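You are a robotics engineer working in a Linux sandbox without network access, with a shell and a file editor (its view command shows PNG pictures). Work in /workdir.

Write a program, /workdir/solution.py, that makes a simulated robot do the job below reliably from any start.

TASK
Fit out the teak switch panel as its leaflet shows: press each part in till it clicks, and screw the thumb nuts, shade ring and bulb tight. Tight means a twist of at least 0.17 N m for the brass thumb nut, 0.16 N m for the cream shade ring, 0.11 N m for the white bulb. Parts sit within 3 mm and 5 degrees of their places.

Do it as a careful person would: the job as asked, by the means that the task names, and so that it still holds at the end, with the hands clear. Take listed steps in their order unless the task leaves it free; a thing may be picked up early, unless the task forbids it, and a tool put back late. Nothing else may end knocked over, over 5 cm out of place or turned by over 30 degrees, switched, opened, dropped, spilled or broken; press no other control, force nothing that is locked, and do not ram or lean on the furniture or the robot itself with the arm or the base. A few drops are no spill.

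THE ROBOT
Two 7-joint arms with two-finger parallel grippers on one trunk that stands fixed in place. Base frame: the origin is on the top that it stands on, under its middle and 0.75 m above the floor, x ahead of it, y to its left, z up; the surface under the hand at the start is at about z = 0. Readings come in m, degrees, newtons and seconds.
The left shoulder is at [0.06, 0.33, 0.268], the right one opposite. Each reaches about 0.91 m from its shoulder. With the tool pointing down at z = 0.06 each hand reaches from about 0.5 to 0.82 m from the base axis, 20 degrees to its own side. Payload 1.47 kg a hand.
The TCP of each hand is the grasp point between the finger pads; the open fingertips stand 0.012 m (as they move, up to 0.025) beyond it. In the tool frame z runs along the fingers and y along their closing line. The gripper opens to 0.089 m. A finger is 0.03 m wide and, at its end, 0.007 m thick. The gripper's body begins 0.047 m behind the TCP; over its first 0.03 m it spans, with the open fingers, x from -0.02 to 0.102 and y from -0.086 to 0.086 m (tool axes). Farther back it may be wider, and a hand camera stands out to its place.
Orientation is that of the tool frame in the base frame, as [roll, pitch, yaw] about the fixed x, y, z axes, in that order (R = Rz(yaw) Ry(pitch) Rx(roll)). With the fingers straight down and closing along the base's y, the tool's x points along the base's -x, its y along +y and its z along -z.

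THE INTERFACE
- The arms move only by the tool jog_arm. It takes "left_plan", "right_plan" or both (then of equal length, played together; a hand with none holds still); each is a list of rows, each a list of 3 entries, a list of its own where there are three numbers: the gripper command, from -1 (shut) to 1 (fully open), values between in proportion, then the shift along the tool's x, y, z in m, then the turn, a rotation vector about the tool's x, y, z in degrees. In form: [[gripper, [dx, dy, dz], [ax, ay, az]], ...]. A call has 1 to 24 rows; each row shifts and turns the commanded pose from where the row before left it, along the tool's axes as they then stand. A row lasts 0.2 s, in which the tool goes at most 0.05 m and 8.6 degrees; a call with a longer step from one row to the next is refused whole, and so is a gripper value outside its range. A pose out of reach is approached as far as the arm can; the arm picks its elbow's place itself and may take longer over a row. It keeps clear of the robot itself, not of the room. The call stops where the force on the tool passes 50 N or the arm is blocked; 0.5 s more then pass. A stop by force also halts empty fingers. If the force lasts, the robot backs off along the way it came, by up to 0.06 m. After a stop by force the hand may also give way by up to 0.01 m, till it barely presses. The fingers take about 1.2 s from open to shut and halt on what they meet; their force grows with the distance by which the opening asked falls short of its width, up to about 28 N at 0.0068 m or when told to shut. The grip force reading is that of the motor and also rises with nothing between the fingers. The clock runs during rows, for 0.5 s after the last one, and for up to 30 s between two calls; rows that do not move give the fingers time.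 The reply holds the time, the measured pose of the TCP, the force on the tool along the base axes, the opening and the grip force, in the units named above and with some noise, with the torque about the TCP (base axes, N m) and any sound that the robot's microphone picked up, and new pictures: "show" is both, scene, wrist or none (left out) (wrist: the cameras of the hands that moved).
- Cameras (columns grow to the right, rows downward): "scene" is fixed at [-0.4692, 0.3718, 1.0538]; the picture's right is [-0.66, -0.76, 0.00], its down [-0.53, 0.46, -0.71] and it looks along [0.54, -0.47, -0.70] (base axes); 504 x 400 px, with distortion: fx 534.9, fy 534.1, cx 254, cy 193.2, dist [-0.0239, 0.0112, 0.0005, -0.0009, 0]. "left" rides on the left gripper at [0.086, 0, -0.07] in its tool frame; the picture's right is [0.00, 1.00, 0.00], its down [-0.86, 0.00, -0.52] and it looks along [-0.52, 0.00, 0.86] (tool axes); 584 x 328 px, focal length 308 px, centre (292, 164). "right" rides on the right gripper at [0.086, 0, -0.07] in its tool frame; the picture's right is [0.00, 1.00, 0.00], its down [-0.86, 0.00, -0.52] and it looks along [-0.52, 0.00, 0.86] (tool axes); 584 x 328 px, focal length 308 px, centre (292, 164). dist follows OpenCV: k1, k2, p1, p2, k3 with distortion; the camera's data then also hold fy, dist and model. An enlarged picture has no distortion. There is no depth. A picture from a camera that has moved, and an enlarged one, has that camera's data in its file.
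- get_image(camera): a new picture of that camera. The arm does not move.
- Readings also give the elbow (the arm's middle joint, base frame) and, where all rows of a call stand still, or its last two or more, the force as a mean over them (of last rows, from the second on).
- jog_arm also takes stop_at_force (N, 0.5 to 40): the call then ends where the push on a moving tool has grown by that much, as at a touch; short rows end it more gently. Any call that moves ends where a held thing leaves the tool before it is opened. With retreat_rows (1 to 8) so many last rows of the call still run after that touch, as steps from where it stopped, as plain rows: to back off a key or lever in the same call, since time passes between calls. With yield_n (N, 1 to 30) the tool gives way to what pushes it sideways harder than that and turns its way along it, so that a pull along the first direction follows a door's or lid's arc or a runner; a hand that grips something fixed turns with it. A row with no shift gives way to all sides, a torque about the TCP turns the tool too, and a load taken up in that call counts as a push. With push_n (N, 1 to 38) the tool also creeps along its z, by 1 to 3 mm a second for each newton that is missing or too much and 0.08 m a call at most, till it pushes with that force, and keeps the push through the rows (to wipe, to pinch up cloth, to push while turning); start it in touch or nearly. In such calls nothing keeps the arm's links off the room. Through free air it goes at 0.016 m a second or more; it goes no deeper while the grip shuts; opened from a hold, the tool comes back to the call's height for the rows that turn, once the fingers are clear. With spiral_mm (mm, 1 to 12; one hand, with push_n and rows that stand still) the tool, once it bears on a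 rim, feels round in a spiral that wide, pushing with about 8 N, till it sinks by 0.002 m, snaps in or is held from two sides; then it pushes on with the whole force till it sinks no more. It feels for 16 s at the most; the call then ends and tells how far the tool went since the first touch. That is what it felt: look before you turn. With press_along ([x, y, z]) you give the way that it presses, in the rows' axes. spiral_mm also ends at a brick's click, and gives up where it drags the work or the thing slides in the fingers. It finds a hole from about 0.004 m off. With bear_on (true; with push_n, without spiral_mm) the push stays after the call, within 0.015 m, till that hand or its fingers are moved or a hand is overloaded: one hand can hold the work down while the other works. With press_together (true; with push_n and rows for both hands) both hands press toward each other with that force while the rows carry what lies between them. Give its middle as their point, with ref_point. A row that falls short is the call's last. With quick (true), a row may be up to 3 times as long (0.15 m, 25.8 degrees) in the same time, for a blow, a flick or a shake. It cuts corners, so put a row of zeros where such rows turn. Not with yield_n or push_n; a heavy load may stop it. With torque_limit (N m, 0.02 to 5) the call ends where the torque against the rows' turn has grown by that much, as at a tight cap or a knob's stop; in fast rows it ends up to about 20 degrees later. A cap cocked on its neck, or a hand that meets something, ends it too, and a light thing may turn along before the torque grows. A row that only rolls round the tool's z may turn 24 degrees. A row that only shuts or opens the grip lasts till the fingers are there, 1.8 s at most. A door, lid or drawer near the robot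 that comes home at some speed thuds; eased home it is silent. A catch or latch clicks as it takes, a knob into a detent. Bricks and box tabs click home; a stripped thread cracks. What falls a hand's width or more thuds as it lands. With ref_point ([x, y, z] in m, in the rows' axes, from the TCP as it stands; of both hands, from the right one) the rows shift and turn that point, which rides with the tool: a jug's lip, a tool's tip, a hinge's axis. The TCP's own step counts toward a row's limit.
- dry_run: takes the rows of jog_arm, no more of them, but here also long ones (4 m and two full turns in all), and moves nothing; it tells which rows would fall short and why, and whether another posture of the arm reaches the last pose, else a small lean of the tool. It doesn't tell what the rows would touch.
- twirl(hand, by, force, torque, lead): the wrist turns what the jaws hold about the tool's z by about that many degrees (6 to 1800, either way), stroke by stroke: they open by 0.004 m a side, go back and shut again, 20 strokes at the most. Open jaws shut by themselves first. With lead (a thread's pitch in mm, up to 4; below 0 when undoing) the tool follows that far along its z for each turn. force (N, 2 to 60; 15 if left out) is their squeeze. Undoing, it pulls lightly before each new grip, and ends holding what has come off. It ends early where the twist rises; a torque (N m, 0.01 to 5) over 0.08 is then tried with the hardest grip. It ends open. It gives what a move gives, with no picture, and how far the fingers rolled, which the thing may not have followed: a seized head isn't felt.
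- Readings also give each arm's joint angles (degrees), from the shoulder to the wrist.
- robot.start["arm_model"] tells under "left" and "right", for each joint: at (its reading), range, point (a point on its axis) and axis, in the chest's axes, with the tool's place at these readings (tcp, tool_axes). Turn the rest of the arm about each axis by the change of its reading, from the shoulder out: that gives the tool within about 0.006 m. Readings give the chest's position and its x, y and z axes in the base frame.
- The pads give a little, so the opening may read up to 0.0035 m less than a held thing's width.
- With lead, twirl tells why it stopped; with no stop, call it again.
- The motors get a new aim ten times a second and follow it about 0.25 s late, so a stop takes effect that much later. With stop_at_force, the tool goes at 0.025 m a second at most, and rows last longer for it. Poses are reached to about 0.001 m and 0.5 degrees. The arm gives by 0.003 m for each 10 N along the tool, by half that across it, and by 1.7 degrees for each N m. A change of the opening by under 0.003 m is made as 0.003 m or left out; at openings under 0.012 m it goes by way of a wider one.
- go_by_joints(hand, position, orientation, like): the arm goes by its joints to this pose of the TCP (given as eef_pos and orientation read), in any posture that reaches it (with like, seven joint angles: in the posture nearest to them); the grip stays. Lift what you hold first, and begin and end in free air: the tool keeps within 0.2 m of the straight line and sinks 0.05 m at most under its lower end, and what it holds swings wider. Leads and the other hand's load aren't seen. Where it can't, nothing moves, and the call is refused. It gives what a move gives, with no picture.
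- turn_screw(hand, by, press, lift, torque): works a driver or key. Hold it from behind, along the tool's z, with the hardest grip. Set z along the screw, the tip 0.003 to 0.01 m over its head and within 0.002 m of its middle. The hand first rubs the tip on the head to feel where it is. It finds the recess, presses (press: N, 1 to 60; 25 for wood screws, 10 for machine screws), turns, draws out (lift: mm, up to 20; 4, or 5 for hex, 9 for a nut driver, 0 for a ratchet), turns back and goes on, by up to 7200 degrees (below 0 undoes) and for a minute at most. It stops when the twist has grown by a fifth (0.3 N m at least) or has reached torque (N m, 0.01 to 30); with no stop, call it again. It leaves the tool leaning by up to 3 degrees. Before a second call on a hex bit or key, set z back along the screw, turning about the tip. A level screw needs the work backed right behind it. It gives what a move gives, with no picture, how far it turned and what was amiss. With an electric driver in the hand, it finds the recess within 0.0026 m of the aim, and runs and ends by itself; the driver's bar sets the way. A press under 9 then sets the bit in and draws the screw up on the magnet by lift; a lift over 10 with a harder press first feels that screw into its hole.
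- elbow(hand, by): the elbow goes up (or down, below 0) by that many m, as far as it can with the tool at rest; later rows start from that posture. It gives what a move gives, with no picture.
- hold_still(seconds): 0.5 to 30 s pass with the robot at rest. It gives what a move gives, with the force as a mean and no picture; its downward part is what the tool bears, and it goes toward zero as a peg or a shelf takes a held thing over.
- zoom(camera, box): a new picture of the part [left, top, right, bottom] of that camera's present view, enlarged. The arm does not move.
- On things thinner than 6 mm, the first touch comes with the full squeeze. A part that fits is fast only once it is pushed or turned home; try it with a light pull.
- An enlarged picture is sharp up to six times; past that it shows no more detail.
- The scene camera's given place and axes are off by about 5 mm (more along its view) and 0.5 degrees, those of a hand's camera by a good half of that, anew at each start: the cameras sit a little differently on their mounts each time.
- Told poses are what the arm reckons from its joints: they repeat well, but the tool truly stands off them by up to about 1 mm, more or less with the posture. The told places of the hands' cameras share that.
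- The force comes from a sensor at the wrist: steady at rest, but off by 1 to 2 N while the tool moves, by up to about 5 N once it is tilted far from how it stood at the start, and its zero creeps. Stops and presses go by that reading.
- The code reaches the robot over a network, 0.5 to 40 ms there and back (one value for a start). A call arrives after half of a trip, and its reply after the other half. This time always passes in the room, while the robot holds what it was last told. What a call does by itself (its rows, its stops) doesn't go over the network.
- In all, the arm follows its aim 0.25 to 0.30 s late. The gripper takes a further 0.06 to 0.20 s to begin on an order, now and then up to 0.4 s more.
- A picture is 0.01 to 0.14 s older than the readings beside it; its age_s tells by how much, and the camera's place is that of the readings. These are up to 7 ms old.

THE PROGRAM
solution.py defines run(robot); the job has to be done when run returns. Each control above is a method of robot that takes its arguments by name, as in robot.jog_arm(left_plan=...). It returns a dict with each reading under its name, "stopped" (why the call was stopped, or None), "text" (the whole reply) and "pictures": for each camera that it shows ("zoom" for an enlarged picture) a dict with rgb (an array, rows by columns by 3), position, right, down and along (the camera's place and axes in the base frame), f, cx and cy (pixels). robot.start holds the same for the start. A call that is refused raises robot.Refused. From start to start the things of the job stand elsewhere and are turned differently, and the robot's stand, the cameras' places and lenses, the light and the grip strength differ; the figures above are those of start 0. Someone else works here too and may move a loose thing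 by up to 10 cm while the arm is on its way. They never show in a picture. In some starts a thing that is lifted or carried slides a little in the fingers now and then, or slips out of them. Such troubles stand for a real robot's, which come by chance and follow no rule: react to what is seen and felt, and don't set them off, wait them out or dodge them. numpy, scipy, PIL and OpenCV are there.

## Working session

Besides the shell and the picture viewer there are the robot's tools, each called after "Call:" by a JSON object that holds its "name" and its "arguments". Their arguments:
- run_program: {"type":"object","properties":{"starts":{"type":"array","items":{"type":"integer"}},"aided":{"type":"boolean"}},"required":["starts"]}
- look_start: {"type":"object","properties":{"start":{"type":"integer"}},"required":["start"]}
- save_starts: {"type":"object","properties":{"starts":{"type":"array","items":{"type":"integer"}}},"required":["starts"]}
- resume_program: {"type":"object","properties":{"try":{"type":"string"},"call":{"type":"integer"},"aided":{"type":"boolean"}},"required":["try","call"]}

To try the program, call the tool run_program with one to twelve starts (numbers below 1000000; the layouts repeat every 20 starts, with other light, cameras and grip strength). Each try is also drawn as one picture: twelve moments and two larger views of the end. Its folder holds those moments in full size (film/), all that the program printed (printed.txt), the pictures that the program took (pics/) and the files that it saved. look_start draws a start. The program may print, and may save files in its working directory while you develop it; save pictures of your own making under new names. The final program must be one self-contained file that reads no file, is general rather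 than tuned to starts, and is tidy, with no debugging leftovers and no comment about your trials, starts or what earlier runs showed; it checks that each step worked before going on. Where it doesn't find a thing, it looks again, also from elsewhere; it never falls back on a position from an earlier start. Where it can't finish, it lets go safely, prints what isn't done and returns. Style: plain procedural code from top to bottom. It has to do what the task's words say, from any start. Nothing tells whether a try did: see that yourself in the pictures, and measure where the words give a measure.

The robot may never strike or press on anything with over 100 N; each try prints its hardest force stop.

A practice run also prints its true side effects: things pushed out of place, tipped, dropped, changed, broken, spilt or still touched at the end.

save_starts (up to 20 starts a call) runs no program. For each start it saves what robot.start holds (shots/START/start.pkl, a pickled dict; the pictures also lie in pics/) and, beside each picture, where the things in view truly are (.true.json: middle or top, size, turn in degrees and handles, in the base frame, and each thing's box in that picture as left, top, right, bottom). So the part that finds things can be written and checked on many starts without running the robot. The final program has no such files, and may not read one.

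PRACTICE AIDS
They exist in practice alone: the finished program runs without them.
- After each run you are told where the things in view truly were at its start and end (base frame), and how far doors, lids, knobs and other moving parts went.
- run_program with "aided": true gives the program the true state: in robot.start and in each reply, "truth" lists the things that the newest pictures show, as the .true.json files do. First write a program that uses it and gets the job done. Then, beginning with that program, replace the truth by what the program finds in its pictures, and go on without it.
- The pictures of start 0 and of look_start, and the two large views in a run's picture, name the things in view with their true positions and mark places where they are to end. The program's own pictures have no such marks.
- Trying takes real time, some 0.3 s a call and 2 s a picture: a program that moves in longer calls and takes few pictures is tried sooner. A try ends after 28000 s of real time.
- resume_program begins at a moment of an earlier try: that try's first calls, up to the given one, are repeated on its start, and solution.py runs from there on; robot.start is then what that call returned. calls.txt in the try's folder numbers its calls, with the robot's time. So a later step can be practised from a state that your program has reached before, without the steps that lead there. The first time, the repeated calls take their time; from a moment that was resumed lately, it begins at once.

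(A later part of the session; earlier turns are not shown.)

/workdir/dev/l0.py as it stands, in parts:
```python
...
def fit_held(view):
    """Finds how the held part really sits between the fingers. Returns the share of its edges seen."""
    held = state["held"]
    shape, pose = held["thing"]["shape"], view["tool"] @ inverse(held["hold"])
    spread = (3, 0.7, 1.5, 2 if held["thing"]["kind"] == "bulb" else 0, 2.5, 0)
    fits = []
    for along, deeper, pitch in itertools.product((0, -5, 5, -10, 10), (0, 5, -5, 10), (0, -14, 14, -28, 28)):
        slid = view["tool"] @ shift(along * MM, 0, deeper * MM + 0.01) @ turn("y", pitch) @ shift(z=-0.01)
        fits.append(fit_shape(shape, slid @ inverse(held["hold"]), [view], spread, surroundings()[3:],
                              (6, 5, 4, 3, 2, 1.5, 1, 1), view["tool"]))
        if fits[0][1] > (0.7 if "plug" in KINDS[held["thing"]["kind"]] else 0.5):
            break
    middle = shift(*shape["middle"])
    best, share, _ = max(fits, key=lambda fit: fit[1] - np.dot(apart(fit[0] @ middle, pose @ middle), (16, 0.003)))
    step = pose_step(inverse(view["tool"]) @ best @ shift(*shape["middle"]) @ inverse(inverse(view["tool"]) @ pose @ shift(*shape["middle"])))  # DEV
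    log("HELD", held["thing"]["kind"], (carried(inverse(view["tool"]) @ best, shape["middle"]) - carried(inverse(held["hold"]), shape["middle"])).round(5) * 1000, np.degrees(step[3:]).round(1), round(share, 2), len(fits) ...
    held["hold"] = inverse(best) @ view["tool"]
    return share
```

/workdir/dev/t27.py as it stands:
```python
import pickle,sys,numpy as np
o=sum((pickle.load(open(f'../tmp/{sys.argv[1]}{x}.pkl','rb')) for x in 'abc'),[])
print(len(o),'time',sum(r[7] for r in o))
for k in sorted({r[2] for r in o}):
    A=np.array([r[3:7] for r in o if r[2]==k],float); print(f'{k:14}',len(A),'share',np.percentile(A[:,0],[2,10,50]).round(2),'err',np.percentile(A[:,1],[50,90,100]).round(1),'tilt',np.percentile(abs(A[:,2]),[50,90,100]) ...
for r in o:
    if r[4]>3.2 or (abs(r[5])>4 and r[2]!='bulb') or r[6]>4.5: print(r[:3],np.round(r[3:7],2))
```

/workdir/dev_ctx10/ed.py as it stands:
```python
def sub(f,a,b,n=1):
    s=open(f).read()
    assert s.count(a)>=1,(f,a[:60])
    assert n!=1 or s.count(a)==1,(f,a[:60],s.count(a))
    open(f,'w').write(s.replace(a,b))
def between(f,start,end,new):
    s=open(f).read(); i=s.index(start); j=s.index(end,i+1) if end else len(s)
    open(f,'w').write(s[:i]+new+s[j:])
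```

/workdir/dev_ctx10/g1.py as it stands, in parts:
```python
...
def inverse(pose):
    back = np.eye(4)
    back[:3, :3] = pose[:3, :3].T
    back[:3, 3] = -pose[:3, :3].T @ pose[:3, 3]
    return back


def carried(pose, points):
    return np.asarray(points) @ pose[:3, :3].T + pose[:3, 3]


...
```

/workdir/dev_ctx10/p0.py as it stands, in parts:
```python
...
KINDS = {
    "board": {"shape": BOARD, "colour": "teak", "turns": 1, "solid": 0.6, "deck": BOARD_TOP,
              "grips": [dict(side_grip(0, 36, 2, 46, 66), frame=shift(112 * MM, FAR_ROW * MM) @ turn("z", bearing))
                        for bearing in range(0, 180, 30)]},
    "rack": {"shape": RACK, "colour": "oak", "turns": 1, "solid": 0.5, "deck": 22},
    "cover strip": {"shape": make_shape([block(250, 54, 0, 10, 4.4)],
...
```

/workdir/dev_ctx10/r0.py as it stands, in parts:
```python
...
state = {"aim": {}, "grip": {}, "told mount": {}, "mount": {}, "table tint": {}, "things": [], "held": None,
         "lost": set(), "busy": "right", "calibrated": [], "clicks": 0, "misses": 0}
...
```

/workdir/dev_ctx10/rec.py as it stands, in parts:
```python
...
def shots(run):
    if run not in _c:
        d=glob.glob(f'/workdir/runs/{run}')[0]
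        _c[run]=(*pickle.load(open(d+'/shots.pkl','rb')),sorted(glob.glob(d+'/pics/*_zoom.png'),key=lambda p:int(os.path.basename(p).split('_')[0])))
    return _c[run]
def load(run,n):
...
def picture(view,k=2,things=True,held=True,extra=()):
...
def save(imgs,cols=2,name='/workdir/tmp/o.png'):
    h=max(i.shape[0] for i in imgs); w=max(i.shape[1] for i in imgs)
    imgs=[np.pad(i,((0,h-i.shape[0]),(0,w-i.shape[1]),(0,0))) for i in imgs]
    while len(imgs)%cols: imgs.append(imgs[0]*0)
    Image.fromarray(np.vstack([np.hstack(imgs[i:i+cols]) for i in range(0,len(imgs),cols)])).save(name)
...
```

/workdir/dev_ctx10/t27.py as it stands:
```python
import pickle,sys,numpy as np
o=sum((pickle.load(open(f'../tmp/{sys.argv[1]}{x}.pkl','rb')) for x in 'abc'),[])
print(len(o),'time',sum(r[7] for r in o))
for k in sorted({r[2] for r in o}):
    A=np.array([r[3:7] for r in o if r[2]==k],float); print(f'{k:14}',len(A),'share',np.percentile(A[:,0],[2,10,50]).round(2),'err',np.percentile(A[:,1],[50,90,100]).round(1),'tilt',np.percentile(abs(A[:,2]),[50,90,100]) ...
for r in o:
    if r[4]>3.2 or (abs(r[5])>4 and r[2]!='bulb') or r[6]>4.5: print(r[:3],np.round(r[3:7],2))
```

```bash
cd /workdir/dev; cat p0.py; sed -n '/^SHOT 107/,/^SHOT 118/p' ../runs/042_start105/log.txt | cut -c1-220 | head -70
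```

```text
from k1 import *

# ---------------------------------------------------------------- the parts (mm, z up from the foot)


def side_marks(width, places, breadth, low, high):
    """Outlines of the brass contacts on both long sides of a leg."""
    outlines = []
    for y in places:
        outline = np.array([[width / 2, y + dy * breadth / 2, z]
                            for dy, z in ((-1, low), (1, low), (1, high), (-1, high))]) * MM
        outlines += [outline, outline * [-1, -1, 1]]
    return outlines


def dome(radius, middle, height, angles):
    return [(radius * np.cos(a), middle + height * np.sin(a)) for a in np.radians(angles)]


def pins(radius, length):
    return [turned([(radius - 0.6, 0), (radius, 1), (radius, length)], x) for x in (-9.5, 9.5)]


def module_shape(top):
    return make_shape([block(20.2, 38.2, 0, 18, 1.5, (2, 0)), block(24, 46, 18, 30.2, 1.7, (1, 1)), top],
                      side_marks(20.2, (-10.1, 10.1), 5.4, 7.5, 12.3))


BOARD_TOP = 33
SLOTS = [-117 + 29 * number for number in range(7)]
STUDS = (-143, 83)
NEAR_ROW, FAR_ROW = -45, 38
BOARD = make_shape(
    [block(330, 160, 0, BOARD_TOP, 4), turned([(27, BOARD_TOP), (27, 40.7), (23.5, 44.2)], 112, FAR_ROW),
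     turned([(18, 44.2), (18, 66.5), (17, 67.5)], 112, FAR_ROW)]
    + [turned([(radius, low), (radius, high)], x, NEAR_ROW)
       for x in STUDS for radius, low, high in ((8, BOARD_TOP, 45.5), (2.8, 45.5, 68))],
    [oblong(21, 39, BOARD_TOP, x=x, y=NEAR_ROW) for x in SLOTS] + [oblong(39, 39, BOARD_TOP, x=134, y=NEAR_ROW)]
    + [oblong(47, 39, BOARD_TOP, x=x, y=FAR_ROW) for x in (-38, 26)]
    + [oblong(23, 45, BOARD_TOP, x=x, y=FAR_ROW) for x in (-135, -95)] + [circle(14.3, 67.5, 112, FAR_ROW)])
RACK = make_shape([block(170, 56, 0, 22, 3)],
                  [circle(13.7, 22, 58)] + [circle(3, 22, x + side) for x in (2, -60) for side in (-9.5, 9.5)])

# The least and the most by which a colour is lighter, warmer and greener than the table.
COLOURS = {"table": ((-0.8, -0.09, -0.03), (0.27, 0.09, 0.03)), "teak": ((-0.9, 0.15, -0.12), (0.2, 0.6, -0.02)),
           "oak": ((-0.6, 0.1, 0.0), (0.4, 0.6, 0.12)), "cream": ((0.12, -0.24, -0.02), (0.8, -0.05, 0.05)),
           "white": ((-0.2, -2, -0.25), (2, -0.2, 0.03)), "grey": ((-0.7, -0.6, -0.09), (0.45, -0.2, 0.02)),
           "black": ((-4, -0.7, -0.11), (0.0, -0.16, 0.02)), "plain": ((-4, -0.7, -0.11), (2, -0.16, 0.02)),
           "brown": ((-2, -0.25, -0.22), (0.1, 0.55, -0.075)), "red": ((-2, 0, -1), (0.5, 2, -0.22)),
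           "brass": ((-1.5, -0.3, 0.075), (1.5, 2, 0.6)), "green": ((-2, -0.9, 0.07), (1, -0.05, 1)),
           "blue": ((-1, -3, -0.5), (1, -0.62, 0.3)), "dark": ((-5, -2, -0.3), (-0.2, 2, 0.07))}


def side_grip(bearing, width, half, low, high, cost=0.0, middle=0):
    """Two opposite faces to hold a part by: how far apart, half their breadth, their lower and upper end, their middle."""
    return {"frame": turn("z", bearing), "width": width, "half": half, "low": low, "high": high, "cost": cost,
            "middle": middle, "deepest": low + 2}


def end_grip(length):
    """A hold on a plug that lies flat, between its pins and its head."""
    return dict(side_grip(0, length, 9, -3, 3, 3), frame=shift(z=length / 2 * MM) @ turn("x", 90), deepest=-99)


# "turns" is how many turns about z look alike (0: round), "entry" how far above its seat a part first touches (mm),
# "solid" how much of its outline its colour fills, "rests" what it can lie on, and "deck" the height of a flat top.
# "thread" holds the pitch (mm), the twist to ask for (N m), the squeeze (N) and the thread's length (mm).
MODULE_GRIPS = [side_grip(0, 46, 11, 18, 30), side_grip(90, 24, 22, 18, 30)]
SWITCH = {"shape": module_shape(block(13, 23.6, 30.2, 44, 2, (0, 1), 1.2)), "turns": 2, "entry": 17.5,
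          "grips": MODULE_GRIPS + [side_grip(90, 12.6, 10, 31, 44, 0.8), side_grip(0, 23, 5, 31, 44, 1.5)]}
SOCKET = {"shape": make_shape([block(45.5, 37.6, 0, 17.7, 1.5, (1.5, 0)), block(52, 46, 17.7, 30, 3)],
                              [circle(2.75, 30, x) for x in (-9.5, 9.5)] + [circle(2.4, 30.2, 0, y) for y in (-17, 17)]),
          "turns": 2, "rests": "foot flank side head", "entry": 17.5,
          "grips": [side_grip(0, 46, 23, 18, 30), side_grip(90, 52, 20, 18, 30)]}
KINDS = {
    "board": {"shape": BOARD, "colour": "teak", "turns": 1, "solid": 0.6, "deck": BOARD_TOP,
              "grips": [dict(side_grip(0, 36, 2, 46, 66), frame=shift(112 * MM, FAR_ROW * MM) @ turn("z", bearing))
                        for bearing in range(0, 180, 30)]},
    "rack": {"shape": RACK, "colour": "oak", "turns": 1, "solid": 0.5, "deck": 22},
    "cover strip": {"shape": make_shape([block(250, 54, 0, 10, 4.4)],
                                        [oblong(16, 28, 10, x=29 * number) for number in range(-3, 4)]
                                        + [circle(3.1, 10, x) for x in (-113, 113)]),
                    "colour": "cream", "turns": 2, "solid": 0.6, "deck": 10, "entry": 23,
                    "grips": [side_grip(0, 54, 20, 0, 10, (x / 35) ** 2 + abs(x) / 100, x) for x in range(-100, 101, 25)]},
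    "red module": dict(SWITCH, colour="red"),
    "white module": dict(SWITCH, colour="white"),
    "brown module": dict(SWITCH, colour="brown"),
    "bell module": {"shape": module_shape(turned([(6.3, 30.2), (6, 43), (5.2, 44)])), "colour": "black", "turns": 2,
                    "entry": 17.5, "grips": MODULE_GRIPS + [side_grip(bearing, 12.3, 2, 31, 44, 2) for bearing in (0, 90)]},
    "thumb nut": {"shape": make_shape([turned([(7.9, 0), (7.9, 6.4)]), turned([(11.85, 6.4), (11.85, 18)])],
                                      [circle(3.15, 18), circle(3.15, 0)[::-1]]),
                  "colour": "brass", "turns": 0, "rests": "foot side head", "entry": 12, "thread": (1.0, 0.24, 15, 6),
                  "grips": [side_grip(0, 23.7, 2, 6.5, 18)]},
    "fuse carrier": {"shape": make_shape([block(22.3, 44.3, 0, 18, 1.5, (1.5, 0)), block(28, 52, 18, 29.5, 3.2, (1.2, 1.8)),
                                          block(15.8, 41.2, 29.5, 44.2, 4, (0, 1.5), 1)],
                                         side_marks(22.3, (-14, 14), 7, 4.5, 14)
                                         + [circle(4.6, 44.4, 0, y) for y in (-11, 11)]),
                     "colour": "white", "turns": 2, "entry": 17.5,
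                     "grips": [side_grip(0, 52, 11, 18, 29), side_grip(90, 28, 23, 18, 29),
                               side_grip(90, 15.5, 17, 30, 44, 0.6), side_grip(0, 41, 5, 30, 44, 1)]},
    "white socket": dict(SOCKET, colour="white"),
    "brown socket": dict(SOCKET, colour="brown"),
    "shade ring": {"shape": make_shape([turned([(26.75, 0), (26.75, 16)])], [circle(18.9, 16), circle(18.9, 0)[::-1]]),
                   "colour": "cream", "turns": 0, "rests": "foot side", "solid": 0.3, "entry": 23,
                   "thread": (2.0, 0.23, 15, 3.5), "grips": [side_grip(0, 53.5, 2, 1, 16)]},
    "regulator": {"shape": make_shape([block(37.5, 37.5, 0, 18, 1.5, (1.5, 0)), block(46, 46, 18, 30, 3.4, (1, 1)),
                                       turned([(3, 30), (3, 41), (2, 42)])]),
                  "colour": "grey", "turns": 4, "rests": "foot side", "entry": 17.5,
                  "grips": [side_grip(bearing, 46, 20, 18, 30) for bearing in (0, 90)]},
    "bulb": {"shape": make_shape([turned([(11.1, 0), (12.6, 2), (12.6, 21.5)]),
                                  turned([(13.5, 21.5), (15.8, 32.8), (18.8, 41.8)]),
                                  turned([(18.8, 41.8)] + dome(22.9, 54.8, 23.2, [-18, 0, 20, 40, 60, 80]))]),
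             "colour": "white", "turns": 0, "rests": "foot side", "entry": 21, "thread": (3.0, 0.16, 12, 6),
             "grips": [side_grip(0, 45.8, 3, 46, 62)]},
    "knob": {"shape": make_shape([turned([(14, 0), (13.2, 20)])], [circle(9, 20), circle(3.2, 0)[::-1]]),
             "colour": "plain", "turns": 0, "rests": "foot side head", "solid": 0.7, "entry": 11,
             "grips": [side_grip(0, 28, 2, 2, 20)]},
    "charger": {"shape": make_shape(pins(1.9, 16.5) + [block(36, 22, 16.5, 60, 4, (1.5, 1.5))]), "colour": "black",
                "turns": 2, "rests": "side flank head", "entry": 16, "plug": True,
                "grips": [side_grip(90, 36, 9, 19, 58), side_grip(0, 22, 15, 19, 58), end_grip(60)]},
    "night light": {"shape": make_shape(pins(2.3, 15.6) + [block(36, 26, 15.6, 35.4, 5.6, (1.5, 2)),
                                                           turned([(12.2, 35.4)] + dome(12.4, 50, 12, [0, 25, 50, 75]))]),
                    "colour": "green", "turns": 2, "rests": "foot side flank", "entry": 16, "plug": True,
                    "grips": [side_grip(90, 36, 9, 17, 34), side_grip(0, 26, 14, 17, 34), end_grip(62)]},
}

# The leaflet's steps: the parts of each, and where their feet sit on the board (x, y, z in mm).
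ROW = ["red", "white", "white", "brown", "white", "brown", "bell"]
STEPS = [[(colour + " module", (x, NEAR_ROW, 15)) for colour, x in zip(ROW, SLOTS)],
         [("cover strip", (-30, NEAR_ROW, 46))],
         [("thumb nut", (x, NEAR_ROW, 56)) for x in STUDS],
         [("fuse carrier", (x, FAR_ROW, 15)) for x in (-135, -95)],
         [("white socket", (-38, FAR_ROW, 15.5)), ("brown socket", (26, FAR_ROW, 15.5))],
         [("shade ring", (112, FAR_ROW, 44.2)), ("regulator", (134, NEAR_ROW, 15))],
         [("bulb", (112, FAR_ROW, 46)), ("knob", (134, NEAR_ROW, 45.5))],
         [("charger", (-38, FAR_ROW, 29.5)), ("night light", (26, FAR_ROW, 29.5))]]


def rest_poses(name):
    """The ways a kind of thing can lie on a level face, the usual one first, each with the headings that tell it apart."""
    kind = KINDS[name]
    shape, turns = kind["shape"], kind["turns"]
    if "deck" in kind:
        return [(np.eye(4), np.arange(0, 360 / turns, 3))]
    planes = ConvexHull(shape["points"]).equations
    ways = {"foot": np.eye(4), "side": turn("x", 90), "head": turn("x", 180), "flank": turn("y", 90)}
    rests = []
    for way in [ways[word] for word in kind.get("rests", "foot flank side").split()]:
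        rate = planes[:, :3] @ -way[2, :3]
        face = planes[np.argmax(rate / -(planes[:, :3] @ shape["middle"] + planes[:, 3]))]
        pose = np.eye(4)
        pose[:3, :3] = Rotation.align_vectors([-UP], [way[:3, :3] @ face[:3]])[0].as_matrix() @ way[:3, :3]
        pose = shift(*-carried(pose, shape["middle"])[:2], -face[3]) @ pose
        level = abs(pose[2, 2]) > 0.99
        rests.append((pose, np.arange(0, (360 / turns if turns else 1) if level else 360, 12)))
    return rests


PARTS = [name for name in KINDS if "deck" not in KINDS[name]]
RESTS = {name: rest_poses(name) for name in KINDS}
SHOT 107
SPOT [ 0.28  -0.683  0.015] ('charger', 0.7)
LOOK charger [ 0.28  -0.682  0.011] [('charger', 0.7, 0.0, [1.0, -1.0, 0.0], [])]
  t1624 jog r 307.4 -658.9 126.0 | 180.0 -31.0 -140.0 F -1.8 -0.4 -0.1 T 0.07 -0.21 0.06 g 0.0516 0.0 q -106 7 68 134 -44 60 130   
REHEARSED right 6.7 True
  t1625 jog r 307.4 -658.9 150.3 | 180.0 -30.9 -140.0 F -1.9 -0.4 0.2 T 0.09 -0.25 0.07 g 0.0516 0.1 q -108 -1 69 134 -35 59 123   
  t1628 go_ r 356.1 -708.6 149.9 | 179.8 -49.8 160.8 F -1.8 0.6 -0.9 T 0.00 -0.08 -0.02 g 0.0516 0.0 q -29 49 -21 67 -8 110 149   
  t1629 jog r 355.9 -708.4 78.4 | 179.6 -49.9 160.9 F -1.8 0.4 -1.0 T 0.01 -0.06 -0.03 g 0.0516 0.0 q -29 54 -21 70 -6 103 151   
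PLAN charger right seat True c6.7 w36 o52 s50/40 a0 [ 0.281 -0.682  0.011] [ 0.313 -0.312  0.029]
  t1629 jog r 356.0 -708.4 78.9 | 179.6 -49.8 160.9 F -1.8 0.5 -0.9 T 0.00 -0.07 -0.02 g 0.0516 0.1 q -29 54 -21 70 -6 103 151   
SHOT 108
HOVER charger sure 0.82 share 0.82 [-0.927  0.877  0.   ] 1.4
  t1630 jog r 323.7 -697.1 51.1 | -179.8 -50.3 159.6 F -1.9 0.4 -0.7 T 0.01 -0.08 -0.06 g 0.0516 0.0 q -29 50 -22 82 -6 95 153   
  t1632 jog r 299.7 -689.3 30.8 | -179.8 -50.3 159.5 F -1.8 0.5 -0.7 T 0.01 -0.09 -0.03 g 0.0516 0.1 q -28 49 -22 90 -6 89 153 {'stop_at_force': 5}  
  t1633 jog r 299.7 -689.4 30.6 | -179.7 -50.3 159.5 F -1.6 0.2 -0.3 T 0.02 -0.07 -0.03 g 0.036 27.9 q -28 49 -22 90 -6 89 153   
  t1634 jog r 300.0 -689.5 80.9 | -179.7 -50.3 159.5 F -2.2 0.5 -1.4 T 0.02 -0.08 -0.04 g 0.036 27.9 q -27 44 -24 90 -7 94 152   
  t1636 jog r 300.3 -689.2 150.0 | -179.8 -50.3 159.5 F -1.9 0.2 -0.7 T 0.02 -0.12 -0.06 g 0.036 27.9 q -27 37 -24 87 -10 102 150   
  t1637 jog r 300.7 -689.1 210.0 | -179.7 -50.3 159.5 F -1.5 0.2 -1.4 T 0.04 -0.03 -0.05 g 0.036 26.1 q -26 34 -25 83 -12 110 148   
  t1641 go_ r 332.4 -312.0 210.0 | 179.6 39.9 -0.4 F -1.7 0.0 -0.7 T 0.02 -0.17 0.00 g 0.036 27.7 q -47 -4 49 124 3 98 0   
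  t1642 jog r 332.4 -312.1 127.3 | 179.9 40.1 -0.3 F -1.9 0.0 -0.8 T 0.02 -0.17 -0.01 g 0.036 28.4 q -45 8 48 130 -2 84 6   
  t1643 jog r 332.5 -312.3 127.6 | 179.8 40.1 -0.3 F -1.9 0.0 -0.8 T 0.02 -0.17 -0.01 g 0.036 27.6 q -45 8 48 130 -2 85 6   
SHOT 109
HELD charger [ 1.62 -0.46 -0.04] [ 0.  -0.1  0. ] 0.52 1
BOARD [0.1  0.09 0.13] 0.8
LINE [ -1.355  -0.044 -22.009] 0.26
  t1645 jog r 331.4 -311.6 105.2 | -179.6 39.8 0.0 F -1.9 0.1 -0.8 T 0.01 -0.17 0.01 g 0.036 27.3 q -49 12 52 132 -5 81 9   
  t1645 jog r 331.4 -311.7 105.3 | -179.6 39.8 0.0 F -1.8 0.0 -1.1 T 0.02 -0.13 0.00 g 0.036 28.4 q -49 12 52 132 -5 81 9   
SHOT 110
HELD charger [ 2.34 -0.01 -0.87] [ -0.  -14.5  -0. ] 0.61 31
BOARD [ 0.15  0.39 -0.17] 0.8
LINE [-8.844 -0.396  4.353] 14.35
  t1648 jog r 321.9 -312.3 109.6 | 179.9 25.3 0.0 F -1.3 -0.1 -0.6 T 0.04 -0.16 -0.02 g 0.036 27.8 q -49 -13 52 145 10 69 -7   
  t1648 jog r 321.8 -312.2 109.5 | 180.0 25.4 0.0 F -1.2 0.0 -0.6 T 0.02 -0.15 -0.01 g 0.036 27.9 q -49 -13 52 145 10 69 -7   
SHOT 111
HELD charger [-1.45  0.06  1.04] [ 0.   0.8 -0. ] 0.57 1
BOARD [-0.4   0.11  0.02] 0.82
LINE [2.494 0.289 0.307] 0.9
  t1650 jog r 324.8 -312.5 110.6 | -180.0 26.4 0.0 F -1.0 -0.2 -0.6 T 0.06 -0.12 -0.02 g 0.036 28.0 q -50 -11 52 144 9 70 -5   
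  t1650 jog r 324.7 -312.6 110.6 | -180.0 26.4 0.0 F -1.2 -0.2 -0.9 T 0.05 -0.13 -0.02 g 0.036 27.8 q -50 -11 52 144 9 70 -5   
SHOT 112
HELD charger [ 0.64 -0.07 -0.41] [-0.  -0.1  0. ] 0.54 1
BOARD [ 0.19 -0.39  0.  ] 0.82
LINE [-1.044  0.23  -0.852] 0.33
  t1652 jog r 323.2 -311.8 102.9 | 179.7 26.0 -0.6 F -1.3 0.2 0.2 T 0.06 -0.12 -0.01 g 0.036 27.5 q -50 -10 52 145 9 68 -4 {'stop_at_force': 7.0} STOP 
  t1654 jog r 324.4 -312.1 102.4 | 180.0 27.1 -0.4 F -0.9 0.0 10.4 T 0.06 0.05 0.01 g 0.036 27.8 q -50 -8 52 144 8 69 -3 {'push_n': 12, 'yield_n': 1}  
LOW [ 0.744  0.27  15.652]
  t1671 jog r 323.4 -313.4 101.3 | 179.8 27.4 -4.1 F 0.2 -2.1 6.4 T -0.03 0.01 0.02 g 0.036 27.7 q -48 -7 50 144 8 68 -1 {'push_n': 12, 'spiral_mm': 3}  ['the right tool went since the first touch: [-0.001, -0.0014, -0.0
SPIRAL [-0.256 -1.03  14.552]
  t1672 jog r 322.2 -313.1 129.7 | -179.9 27.5 -2.8 F -1.2 0.1 -1.0 T 0.02 -0.11 -0.01 g 0.036 28.2 q -47 -13 48 142 10 74 -4   
SETTLE 0.002 1.2
  t1672 jog r 322.3 -313.1 129.6 | 180.0 27.4 -2.8 F -1.4 -0.1 -0.6 T 0.04 -0.17 -0.02 g 0.036 28.5 q -47 -13 48 142 10 74 -4   
  t1673 jog r 323.4 -313.8 130.8 | -179.9 27.4 -3.9 F -1.2 -0.2 -0.8 T 0.04 -0.14 -0.03 g 0.036 27.7 q -47 -13 47 142 10 75 -4   
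  t1674 jog r 323.3 -313.8 150.6 | -180.0 27.4 -3.9 F -1.0 -0.1 -1.1 T 0.04 -0.08 -0.01 g 0.036 28.0 q -46 -16 46 140 11 79 -5   
  t1676 go_ r 323.3 -312.2 149.6 | -180.0 26.3 -0.3 F -1.1 -0.1 -0.8 T 0.04 -0.13 -0.01 g 0.036 28.7 q 6 -12 -4 142 1 76 3   
  t1677 jog r 323.6 -312.6 132.9 | 180.0 26.2 -0.3 F -1.0 -0.2 -0.6 T 0.05 -0.12 -0.02 g 0.036 28.2 q 6 -10 -3 143 1 73 3   
  t1678 jog r 323.5 -312.6 132.7 | -180.0 26.3 -0.3 F -1.2 0.0 -0.8 T 0.03 -0.13 -0.01 g 0.036 27.6 q 6 -10 -3 143 1 73 3   
SHOT 113
HELD charger [-4.03  0.21  3.57] [  0.  -12.7   0. ] 0.67 31
BOARD [ 0.07  0.16 -0.02] 0.83
LINE [ -1.273   0.592 -18.712] 12.89
  t1680 jog r 321.9 -311.8 114.2 | 179.9 13.3 -0.1 F -0.5 0.0 -0.3 T 0.02 -0.07 -0.01 g 0.036 27.7 q 6 -20 -3 155 -0 58 4   
  t1681 jog r 322.1 -311.8 114.4 | 179.9 13.3 -0.1 F -0.7 -0.2 -0.4 T 0.04 -0.09 -0.01 g 0.036 27.8 q 6 -20 -3 155 -0 58 4   
SHOT 114
HELD charger [-3.44 -0.01 -3.3 ] [ -0.  -27.4   0. ] 0.89 31
BOARD [ 0.22 -0.07 -0.05] 0.75
LINE [-11.037  -0.281  -2.058] 27.33
  t1683 jog r 311.4 -312.1 111.6 | -179.9 -14.2 -0.5 F 0.0 -0.6 1.0 T 0.11 0.06 0.02 g 0.036 27.9 q 5 -51 -0 181 -2 36 7   
  t1684 jog r 311.5 -312.1 111.7 | -179.9 -14.2 -0.5 F 0.0 -0.6 1.0 T 0.11 0.05 0.01 g 0.036 28.0 q 5 -51 -0 181 -2 36 7   
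SHOT 115
HELD charger [ 0.01  0.09 -0.04] [-0.   0.1  0. ] 0.87 1
```

```bash
cd /workdir/dev; python3 - <<'E'
from ed import *
sub('l0.py','(0.7 if "plug" in','(0.66 if "plug" in')
sub('l0.py','(16, 0.003)','(20, 0.004)')
E
export OMP_NUM_THREADS=1
(timeout 560 python3 t26.py '042*' ../tmp/h1a.pkl & (timeout 560 python3 t26.py '036_*' ../tmp/h1b.pkl; timeout 400 python3 t26.py '041_*' ../tmp/h1c.pkl); wait) > /dev/null 2>../tmp/err.txt; tail -3 ../tmp/err.txt; python3 t27.py h1 | grep -E "charger|night|^('0"; python3 t27.py h1 | grep -E "charger|night|start"
```

```text
charger        62 share [0.51 0.68 0.82] err [ 2.   8.3 15.7] tilt [ 0.6  4.4 46.7]
night light    8 share [0.61 0.67 0.72] err [1.6 5.6 5.6] tilt [0.5 1.4 2.6]
('042_start105', 109, 'charger') [ 0.9   1.77 -2.87  9.99]
('042_start105', 110, 'charger') [ 0.85  2.06 -2.65 11.37]
('042_start105', 111, 'charger') [ 0.67 12.03  2.69 13.45]
('042_start105', 112, 'charger') [ 0.67 13.11  4.54 12.09]
('042_start105', 113, 'charger') [ 0.77 15.72 25.45 14.77]
('042_start105', 114, 'charger') [ 0.89  8.31 12.33  9.92]
('042_start105', 115, 'charger') [  0.87   8.39 -42.75   8.36]
('042_start105', 116, 'charger') [  0.86   8.68 -46.71   4.88]
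('042_start105', 123, 'charger') [ 0.75 10.95 25.05 13.95]
('042_start107', 41, 'white module') [ 0.85  1.59 -0.86  4.51]
('042_start107', 70, 'thumb nut') [ 0.88  3.67 -0.69  2.44]
('042_start108', 67, 'night light') [ 0.72  5.55 -2.6   1.55]
('036_start110', 54, 'charger') [0.43 7.9  2.17 9.33]
('036_start117', 115, 'charger') [ 0.81  3.21 -0.92  2.02]
('036_start13', 82, 'thumb nut') [0.89 3.29 0.21 1.95]
('036_start14', 45, 'brown module') [0.78 1.18 0.26 5.7 ]
('036_start14', 79, 'fuse carrier') [0.7  0.76 1.02 7.54]
('036_start14', 84, 'white socket') [0.59 3.66 1.26 4.1 ]
('036_start14', 131, 'charger') [ 0.78  4.33 -0.65  4.35]
('041_start104', 69, 'thumb nut') [0.89 3.7  0.42 2.73]
('041_start104', 115, 'charger') [ 0.75  3.81 -2.78  2.07]
('041_start104', 119, 'charger') [ 0.71  7.62 14.53  3.43]
('041_start104', 120, 'charger') [ 0.62  3.43 -2.7   3.08]
('041_start104', 124, 'night light') [0.74 5.64 0.21 4.5 ]
('041_start110', 57, 'charger') [ 0.49  6.93 -0.11  8.43]
('041_start16', 68, 'thumb nut') [ 0.54  3.6  -0.23  3.61]
('041_start16', 69, 'thumb nut') [0.54 3.72 0.5  3.72]grep: Unmatched ( or \(
Exception ignored on flushing sys.stdout:
BrokenPipeError: [Errno 32] Broken pipe
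```

```bash
cd /workdir/dev; cat rec.py | head -60; sed -n '/^SHOT 66/,/^SHOT 69/p' ../runs/042_start108/log.txt | cut -c1-160 | grep -v '^  t' 
```

```text
import pickle,glob,sys,os
import numpy as np
from PIL import Image
np.set_printoptions(precision=3,suppress=True,linewidth=200,legacy='1.25')
import g1
import j0
from j0 import *
def verbose():
    import l0,d0,c0,r0
    for m in (j0,l0,d0,c0,r0): m.log=print
def unbrief(t):
    t=dict(t)
    t['shape']=KINDS[t['kind']]['shape'] if t['kind'] in KINDS else make_shape([t['shape']])
    t['guesses']=[t]
    return t
_c={}
def shots(run):
    if run not in _c:
        d=glob.glob(f'/workdir/runs/{run}')[0]
        _c[run]=(*pickle.load(open(d+'/shots.pkl','rb')),sorted(glob.glob(d+'/pics/*_zoom.png'),key=lambda p:int(os.path.basename(p).split('_')[0])))
    return _c[run]
def load(run,n):
    S,ex,files=shots(run); sh=S[n]
    state.update({k:v for k,v in ex.items()})
    state['mount']=dict(sh['mount']); state['table tint']=dict(sh['tint']); state['lost']=set(sh.get('lost',[]))
    state['things']=[unbrief(t) for t in sh['things']]
    state['held']=sh['held'] and dict(sh['held'],thing=unbrief(sh['held']['thing']))
    state['busy']=sh['hand']
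    pic=dict(sh,rgb=np.array(Image.open(files[n]).convert('RGB')))
    return make_view(pic,sh['hand'],sh['tool'],sh['gap'])
def draw(img,view,shape,pose,colour,k,others=()):
    p,d=seen_edges(shape,pose,view,others,spacing=3)
    for u,v in pixels_of(view,carried(pose,p)): cv2.circle(img,(int((u+.5)*k),int((v+.5)*k)),1,colour,-1)
def picture(view,k=2,things=True,held=True,extra=()):
    img=cv2.resize(view['rgb'],None,fx=k,fy=k,interpolation=cv2.INTER_CUBIC)
    hid=list(view['robot'])
    h=state['held']
    if h: hid.append((h['thing']['shape'],view['tool']@inverse(h['hold'])))
    if things:
        for t in state['things']: draw(img,view,t['shape'],t['pose'],(0,255,255) if 'seat' in t else (255,255,0),k,hid+[(o['shape'],o['pose']) for o in state['things'] if o is not t and o['kind'] in KINDS])
    if h and held: draw(img,view,h['thing']['shape'],view['tool']@inverse(h['hold']),(255,0,255),k,view['robot'])
    for sh,po,c in extra: draw(img,view,sh,po,c,k,view['robot'])
    return img
def save(imgs,cols=2,name='/workdir/tmp/o.png'):
    h=max(i.shape[0] for i in imgs); w=max(i.shape[1] for i in imgs)
    imgs=[np.pad(i,((0,h-i.shape[0]),(0,w-i.shape[1]),(0,0))) for i in imgs]
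    while len(imgs)%cols: imgs.append(imgs[0]*0)
    Image.fromarray(np.vstack([np.hstack(imgs[i:i+cols]) for i in range(0,len(imgs),cols)])).save(name)
if __name__=='__main__':
    mode,run=sys.argv[1:3]; verbose(); out=[]
    for n in map(int,sys.argv[3:]):
        v=load(run,n)
        k=v['rgb'].shape[1]/584
        if 'f' in mode:
            if state['held']: fit_held(v)
            fit_board(v,(8,6,5,4,3,2,1.5,1))
        z=2/k if 'c' in mode else 1.1/k
        img=picture(v,z,things='r' not in mode,held='r' not in mode)
        if 'c' in mode: img=img[220:656,334:834]
        out.append(img)
SHOT 66
HOVER night light sure 0.78 share 0.82 [ 1.389 -1.988  0.   ] 0.3
SHOT 67
HELD night light [-0.65 -0.25 -0.14] [-0.  -0.1  0. ] 0.52 1
SHOT 68
DRAG cover strip right [-0.012 -0.043  0.   ] 0 True
SETTLE 0.0049 0.0
SHOT 69
```

```bash
cd /workdir/dev; cat > t29.py <<'E'
from rec import *
import l0
l0.log=print
out=[]
for run,n in (('042_start108',67),('041_start104',124)):
    v=load(run,n); k=v['rgb'].shape[1]/584
    out.append(picture(v,2/k,things=False)[200:656,334:834])
    fit_held(v)
    out.append(picture(v,2/k,things=False)[200:656,334:834])
save(out)
E
python3 t29.py
```

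```text
HELD night light [-3.99 -0.14  4.97] [-0.   0.3  0. ] 0.72 100
HELD night light [-0.55  0.59  1.32] [ 0.  -0.1 -0. ] 0.74 1
```

View /workdir/tmp/o.png

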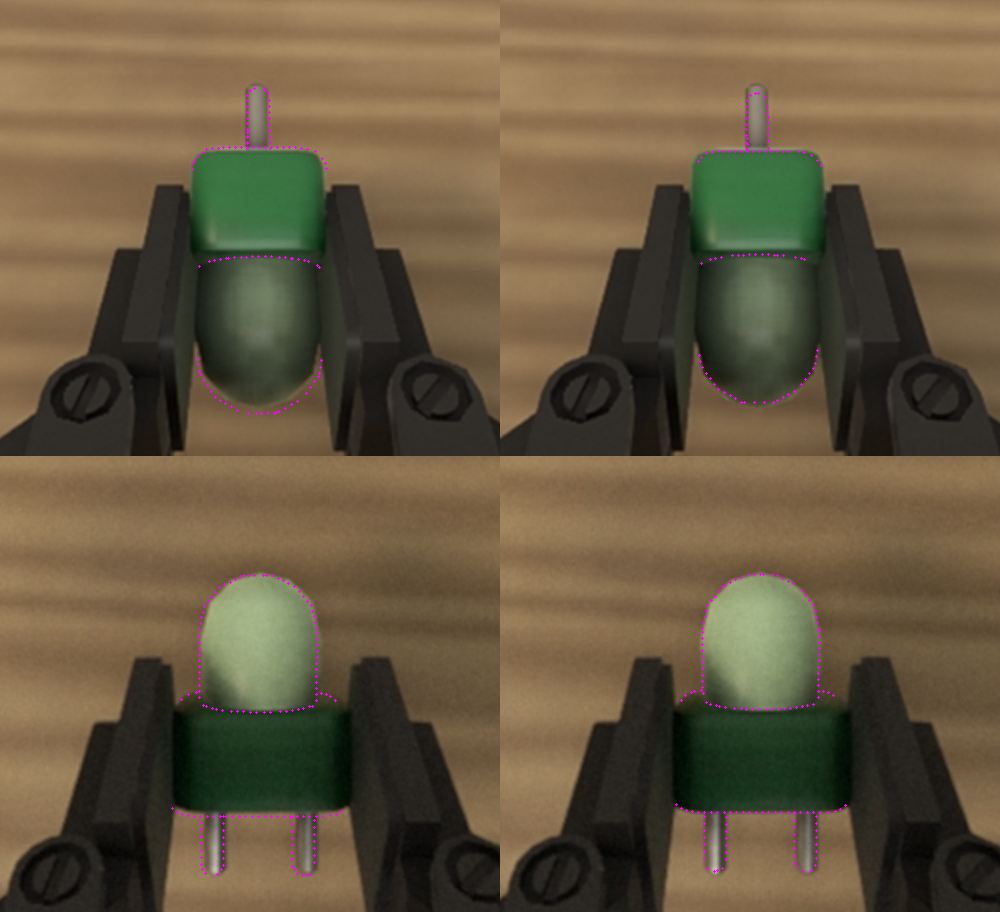

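```bash
cd /workdir/dev; cat g1.py | sed -n 1,123p; python3 - <<'E'
from rec import *
for run,n in (('042_start108',67),('041_start104',124)):
    v=load(run,n); S=shots(run)[0][n]
    for t in S['truth']:
        if 'night' in t['name'] or 'charger' in t['name']: print(t)
    p=v['tool']@inverse(state['held']['hold']); print(p.round(4), carried(p,KINDS['night light']['shape']['middle']), KINDS['night light']['shape']['middle'], S['gap'])
E
```

```text
import functools
import heapq
import itertools

import cv2
import numpy as np
from scipy.spatial import ConvexHull
from scipy.spatial.transform import Rotation

MM = 0.001
UP = np.array([0.0, 0.0, 1.0])

# ---------------------------------------------------------------- poses


def turn(axis, degrees):
    """4x4 turn about the x, y or z axis."""
    pose = np.eye(4)
    i, j = {"x": (1, 2), "y": (2, 0), "z": (0, 1)}[axis]
    c, s = np.cos(np.radians(degrees)), np.sin(np.radians(degrees))
    pose[i, i], pose[i, j], pose[j, i], pose[j, j] = c, -s, s, c
    return pose


def shift(x=0.0, y=0.0, z=0.0):
    pose = np.eye(4)
    pose[:3, 3] = x, y, z
    return pose


def step_pose(step):
    """Pose from three shifts (m) and a rotation vector (rad)."""
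    pose = shift(*step[:3])
    pose[:3, :3] = cv2.Rodrigues(np.array(step[3:], float))[0]
    return pose


def pose_step(pose):
    return np.r_[pose[:3, 3], Rotation.from_matrix(pose[:3, :3]).as_rotvec()]


def inverse(pose):
    back = np.eye(4)
    back[:3, :3] = pose[:3, :3].T
    back[:3, 3] = -pose[:3, :3].T @ pose[:3, 3]
    return back


def carried(pose, points):
    return np.asarray(points) @ pose[:3, :3].T + pose[:3, 3]


def apart(a, b):
    """Distance (m) and angle (degrees) between two poses."""
    cosine = (np.sum(a[:3, :3] * b[:3, :3]) - 1) / 2
    return np.linalg.norm(a[:3, 3] - b[:3, 3]), np.degrees(np.arccos(np.clip(cosine, -1, 1)))


def heading(direction):
    return np.degrees(np.arctan2(direction[1], direction[0]))


# ---------------------------------------------------------------- shapes (given in mm)


def oblong(width, depth, z, radius=0.01, x=0.0, y=0.0):
    angles = np.radians([0, 45, 90] if radius > 0.5 else [45])
    points = []
    for quarter, (sx, sy) in enumerate([(1, 1), (-1, 1), (-1, -1), (1, -1)]):
        for a in angles + quarter * np.pi / 2:
            points.append([x + sx * (width / 2 - radius) + radius * np.cos(a),
                           y + sy * (depth / 2 - radius) + radius * np.sin(a), z])
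    return np.array(points) * MM


def circle(radius, z, x=0.0, y=0.0):
    a = np.linspace(0, 2 * np.pi, 24 if radius > 4.5 else 12, endpoint=False)
    return np.stack([x + radius * np.cos(a), y + radius * np.sin(a), z + 0 * a], 1) * MM


def block(width, depth, low, high, radius=2.0, bevels=(0.0, 0.0), taper=0.0):
    """Corner points of a block with rounded uprights and bevelled lower and upper rims."""
    levels = [(low, bevels[0]), (low + bevels[0], 0), (high - bevels[1], taper), (high, taper + bevels[1])]
    return np.vstack([oblong(width - 2 * less, depth - 2 * less, z, max(radius - less + taper, 0.6))
                      for z, less in levels])


def turned(profile, x=0.0, y=0.0):
    """Corner points of a round body from (radius, height) pairs."""
    return np.vstack([circle(radius, z, x, y) for radius, z in profile])


def convex_body(points):
    """Faces and edges of the hull of some points; each edge knows the normals on its two sides."""
    hull = ConvexHull(points)
    normals = hull.equations[:, :3]
    edges = []
    for face, (corners, neighbours) in enumerate(zip(hull.simplices, hull.neighbors)):
        for k, other in enumerate(neighbours):
            if other > face and normals[face] @ normals[other] < 0.99999:
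                edges.append([points[corners[k - 1]], points[corners[k - 2]], normals[face], normals[other]])
    return {"points": points[hull.vertices], "planes": np.unique(hull.equations.round(6), axis=0),
            "edges": np.array(edges)}


def make_shape(bodies, marks=()):
    """A shape of convex bodies; marks are closed outlines, anticlockwise as seen from outside."""
    bodies = [convex_body(points) for points in bodies]
    edges = [body["edges"] for body in bodies]
    for outline in marks:
        following = np.roll(outline, -1, 0)
        normal = np.cross(outline, following).sum(0)
        normal = np.tile(normal / np.linalg.norm(normal), (len(outline), 1))
        edges.append(np.stack([outline, following, normal, normal], 1))
    edges = np.vstack(edges)
    bend = np.sum(edges[:, 2] * edges[:, 3], 1)
    points = np.vstack([body["points"] for body in bodies])
    middle = (points.min(0) + points.max(0)) / 2
    return {"bodies": bodies, "marks": marks, "edges": edges, "sharp": (bend < 0.4) | (bend > 0.99999),
            "points": points, "low": points.min(0), "high": points.max(0), "middle": middle, "radius": np.linalg.norm(points - middle, axis=1).max()}


def log(*a): pass  # DEVONLY
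{'name': 'black charger', 'centre': [0.192, -0.445, 0.011], 'size': [0.036, 0.022, 0.06], 'yaw': -60.0, 'tilt': 90, 'foot_top_z': [0.0, 0.022]}
{'name': 'green night light', 'centre': [0.455, 0.319, 0.053], 'size': [0.036, 0.026, 0.062], 'yaw': -179.0, 'tilt': 93, 'foot_top_z': [0.034, 0.073]}
[[-0.002  0.004 -1.     0.484]
 [ 0.     1.     0.004  0.319]
 [ 1.     0.    -0.002  0.054]
 [ 0.     0.     0.     1.   ]] [0.454 0.319 0.054] [0.    0.    0.031] 0.0259
{'name': 'black charger', 'centre': [0.308, 0.016, 0.06], 'size': [0.036, 0.022, 0.06], 'yaw': -92.0, 'tilt': 1, 'foot_top_z': [0.03, 0.09]}
{'name': 'green night light', 'centre': [0.399, 0.251, 0.051], 'size': [0.036, 0.026, 0.062], 'yaw': -90.0, 'tilt': 90, 'foot_top_z': [0.037, 0.064]}
[[-0.002  0.002  1.     0.365]
 [ 1.     0.     0.002  0.25 ]
 [-0.     1.    -0.002  0.048]
 [ 0.     0.     0.     1.   ]] [0.396 0.25  0.048] [0.    0.    0.031] 0.0359
```

```bash
cd /workdir/dev; cat v0.py | sed -n 60,184p; grep -h "^HELD night" ../runs/04[12]*/log.txt | cut -c1-90 | awk '{print}' | head -50
```

```text
        alike = np.sum(((samples - table) / [0.5, 0.14, 0.035]) ** 2, 1) < 1
        if alike.mean() > 0.08:
            table = np.median(samples[alike], 0)
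    state["table tint"].setdefault(hand, table)
    view["tints"] = tints - table.astype(np.float32)
    view["tt"] = table  # DEV
    return view


# ---------------------------------------------------------------- fitting shapes to pictures


def hidden_by(shape, pose, eye, points, grow):
    """Which points have the shape, grown by so much, between them and the eye."""
    back = inverse(pose)
    eye, points = carried(back, eye), carried(back, points)
    rays = points - eye
    reach = np.clip(rays @ (shape["middle"] - eye) / np.sum(rays * rays, 1), 0, 1)
    near = np.linalg.norm(eye + rays * reach[:, None] - shape["middle"], axis=1) < shape["radius"] + 0.004
    hidden = np.zeros(len(points), bool)
    for body in shape["bodies"] if near.any() else []:
        normals = body["planes"][:, :3]
        outside = normals @ eye + body["planes"][:, 3] - grow
        rate = rays[near] @ normals.T
        crossing = -outside / np.where(np.abs(rate) < 1e-12, 1e-12, rate)
        enters = np.where(rate < 0, crossing, 0).max(1)
        leaves = np.where(rate >= 0, crossing, 1).min(1)
        hidden[near] |= enters < np.minimum(leaves, 1)
    return hidden


def seen_edges(shape, pose, view, others=(), spacing=4.0):
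    """Points along the shape's visible edges and the edges' directions, in the shape's own frame."""
    eye = view["camera"][:3, 3]
    start, end, left, right = shape["edges"].transpose(1, 0, 2)
    sight = carried(inverse(pose), eye) - (start + end) / 2
    distance = np.linalg.norm(sight, axis=1)
    faces_left, faces_right = np.sum(sight * left, 1) > 0, np.sum(sight * right, 1) > 0
    shown = (faces_left != faces_right) | (shape["sharp"] & faces_left)
    start, run, sight, distance = start[shown], (end - start)[shown], sight[shown], distance[shown]
    length = np.linalg.norm(np.cross(run, sight), axis=1) * view["f"] / distance ** 2
    ends = np.cumsum(length)
    at = np.arange(spacing / 2, length.sum(), spacing)
    edge = np.searchsorted(ends, at)
    points = start[edge] + run[edge] * (1 - (ends[edge] - at) / length[edge])[:, None]
    world = carried(pose, points)
    keep = in_picture(view, pixels_of(view, world))
    for other, other_pose in [(shape, pose), *others]:
        if keep.any():
            keep[keep] = ~hidden_by(other, other_pose, eye, world[keep], other.get("halo", -0.15 * MM))
    return points[keep], (run / np.linalg.norm(run, axis=1)[:, None])[edge][keep]


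def edge_pixels(view, pose, points, directions):
    """Where edge points lie in the picture, and the unit vectors across the edges there."""
    pixels = pixels_of(view, carried(pose, points))
    along = pixels_of(view, carried(pose, points + directions * 1e-4)) - pixels
    along /= np.linalg.norm(along, axis=1)[:, None] + 1e-12
    return pixels, np.stack([-along[:, 1], along[:, 0]], 1)


def nearest_edges(view, pixels, across, reach):
    """For each point, how far across the nearest clear edge lies (px) and how clear it is (0 to 1)."""
    half = int(np.ceil(2 * reach)) + 3
    steps = np.arange(-half, half + 1.0)
    along = np.stack([across[:, 1], -across[:, 0]], 1)
    lines = pixels[:, None] + across[:, None] * steps[None, :, None]
    profile = sum(cv2.remap(view["tones"], (lines + along[:, None] * side).astype(np.float32), None,
                            cv2.INTER_LINEAR, borderMode=cv2.BORDER_REPLICATE) for side in (-1.5, 0, 1.5)) / 3
    slope = np.linalg.norm(profile[:, 2:] - profile[:, :-2], axis=2) / 2
    before, here, after = slope[:, :-2], slope[:, 1:-1], slope[:, 2:]
    offsets = steps[2:-2] + np.clip((before - after) / (2 * (before - 2 * here + after) - 1e-6), -0.5, 0.5)
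    clear = np.where((here > before) & (here >= after), here ** 2 / (here ** 2 + 6.0 ** 2), 0)
    best = np.argmax(clear * np.exp(-0.5 * (offsets / reach) ** 2), 1)
    rows = np.arange(len(pixels))
    return offsets[rows, best], clear[rows, best]


def fit_edges(sights, arrange, count, reaches):
    """Finds the count amounts (1 is a likely size) for which arrange(amounts) lays all edges on those in the pictures.

    A sight is a shape, a view and what may hide it; arrange gives for each its pose as seen from the view's camera.
    Returns the amounts, the share of the edges that the pictures show, and the number of edge points.
    """
    amounts = np.zeros(count)
    for number, reach in enumerate(reaches):
        poses = arrange(amounts)
        if number % 2 == 0:
            edges = [seen_edges(shape, pose, view, others) for (shape, view, others), pose in zip(sights, poses)]
        nudged = [arrange(amounts + 1e-3 * unit) for unit in np.eye(count)]
        rows = []
        for k, ((_, view, _), (points, directions)) in enumerate(zip(sights, edges)):
            if len(points) > 3:
                pixels, across = edge_pixels(view, poses[k], points, directions)
                rates = [np.sum((pixels_of(view, carried(moved[k], points)) - pixels) * across, 1) * 1e3 for moved in nudged]
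                rows.append(np.stack([*nearest_edges(view, pixels, across, reach), *rates], 1))
        if not rows:
            return amounts, 0.0, 0
        rows = np.vstack(rows)
        offsets, clear, rates = rows[:, 0], rows[:, 1], rows[:, 2:]
        change = np.zeros(count)
        for _ in range(3):
            weights = 0.5 * clear / (1 + ((offsets - rates @ change) / (0.6 * reach)) ** 2) ** 2 / reach ** 2
            change = np.linalg.solve(rates.T @ (rates * weights[:, None]) + np.eye(count),
                                     rates.T @ (weights * offsets) - amounts)
        amounts = amounts + change
    return amounts, np.mean(clear * np.exp(-0.5 * (offsets / 1.5) ** 2)), len(rows)


def free_pose(shape, pose, spread, axes=np.eye(4)):
    """A function from amounts to poses. spread is how far the pose may be off in three shifts (mm) and three turns
    (degrees), about the shape's middle and along the axes; there is an amount for each that isn't 0."""
    steps = np.diag(np.array(spread) * np.repeat([MM, np.pi / 180], 3))[np.array(spread) > 0]
    frame = shift(*carried(pose, shape["middle"]))
    frame[:3, :3] = axes[:3, :3]
    inside = inverse(frame) @ pose
    return lambda amounts: frame @ step_pose(amounts @ steps) @ inside


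def fit_shape(shape, pose, views, spread, others=(), reaches=(4, 3, 2, 1.5, 1, 1), axes=np.eye(4)):
    """Moves a shape onto the edges in some views. Returns its pose, the share of its edges shown, and their number."""
    posed = free_pose(shape, pose, spread, axes)
    amounts, share, number = fit_edges([(shape, view, [*view["robot"], *others]) for view in views],
                                       lambda amounts: [posed(amounts)] * len(views), np.count_nonzero(spread), reaches)
    return posed(amounts), share, number
HELD night light [-0.55  0.59  1.32] [ 0.  -0.1 -0. ] 0.74 1
HELD night light [0.09 0.22 0.52] [-0.   0.1  0. ] 0.73 1
HELD night light [-0.92  0.06  0.79] [-0.  -0.6  0. ] 0.73 1
HELD night light [-1.46 -0.03  0.51] [ 0.   0.6 -0. ] 0.62 1
HELD night light [ 0.28  0.07 -0.12] [ 0.   0.8 -0. ] 0.61 1
HELD night light [-0.58 -0.16  0.47] [-0.   1.6 -0. ] 0.73 1
HELD night light [-0.07 -0.12  0.43] [-0.   1.3 -0. ] 0.72 1
HELD night light [-1.23 -0.02  1.27] [-0.  1. -0.] 0.76 1
HELD night light [-0.37 -0.2   0.9 ] [0.  0.2 0. ] 0.77 1
HELD night light [-0.69  0.08  0.73] [0.  0.7 0. ] 0.7 1
HELD night light [-0.53 -0.09 -0.15] [0.  0.5 0. ] 0.69 1
HELD night light [ 0.47  0.02 -0.54] [-0.  -0.1  0. ] 0.67 1
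HELD night light [-0.75 -0.01  0.35] [0.  0.5 0. ] 0.68 1
HELD night light [-0.47 -0.28  0.72] [ 0.   0.9 -0. ] 0.78 1
HELD night light [-0.59 -0.03  0.38] [-0.   0.5  0. ] 0.63 1
HELD night light [-0.06 -0.12  0.2 ] [0.  0.9 0. ] 0.7 1
HELD night light [-1.39 -0.01 -0.58] [0.  1.2 0. ] 0.69 1
HELD night light [ 0.36  0.01 -0.37] [ 0.   0.1 -0. ] 0.69 1
HELD night light [-0.42  0.12  0.36] [ 0.   0.2 -0. ] 0.65 1
HELD night light [0.11 0.03 0.19] [0.  1.1 0. ] 0.68 1
HELD night light [-0.83  0.    0.25] [-0.   1.5 -0. ] 0.68 1
HELD night light [-0.06 -0.1   0.21] [0.  0.7 0. ] 0.67 1
HELD night light [-0.68 -0.03  0.39] [ 0.   0.7 -0. ] 0.63 1
HELD night light [-0.    0.03  0.1 ] [ 0.   0.4 -0. ] 0.64 1
HELD night light [-0.65 -0.25 -0.14] [-0.  -0.1  0. ] 0.52 1
HELD night light [-1.07 -0.33  0.56] [0.  0.7 0. ] 0.66 1
HELD night light [-1.34 -0.04  0.66] [0.  1.4 0. ] 0.77 1
HELD night light [0.31 0.04 0.03] [-0.  -0.2 -0. ] 0.86 1
HELD night light [ 0.02  0.06 -0.  ] [-0.  -0.1  0. ] 0.84 1
HELD night light [-0.34 -0.07  0.72] [0.  0.5 0. ] 0.6 1
HELD night light [ 0.11 -0.14  0.03] [-0.   0.7 -0. ] 0.61 1
HELD night light [0.28 0.04 0.63] [0.  0.7 0. ] 0.65 1
HELD night light [-0.11 -0.03  0.3 ] [ 0.   0.7 -0. ] 0.69 1
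HELD night light [-0.46  0.05 -0.02] [-0.   0.8 -0. ] 0.69 1
HELD night light [-0.11  0.12  0.3 ] [0.  0.6 0. ] 0.74 1
```

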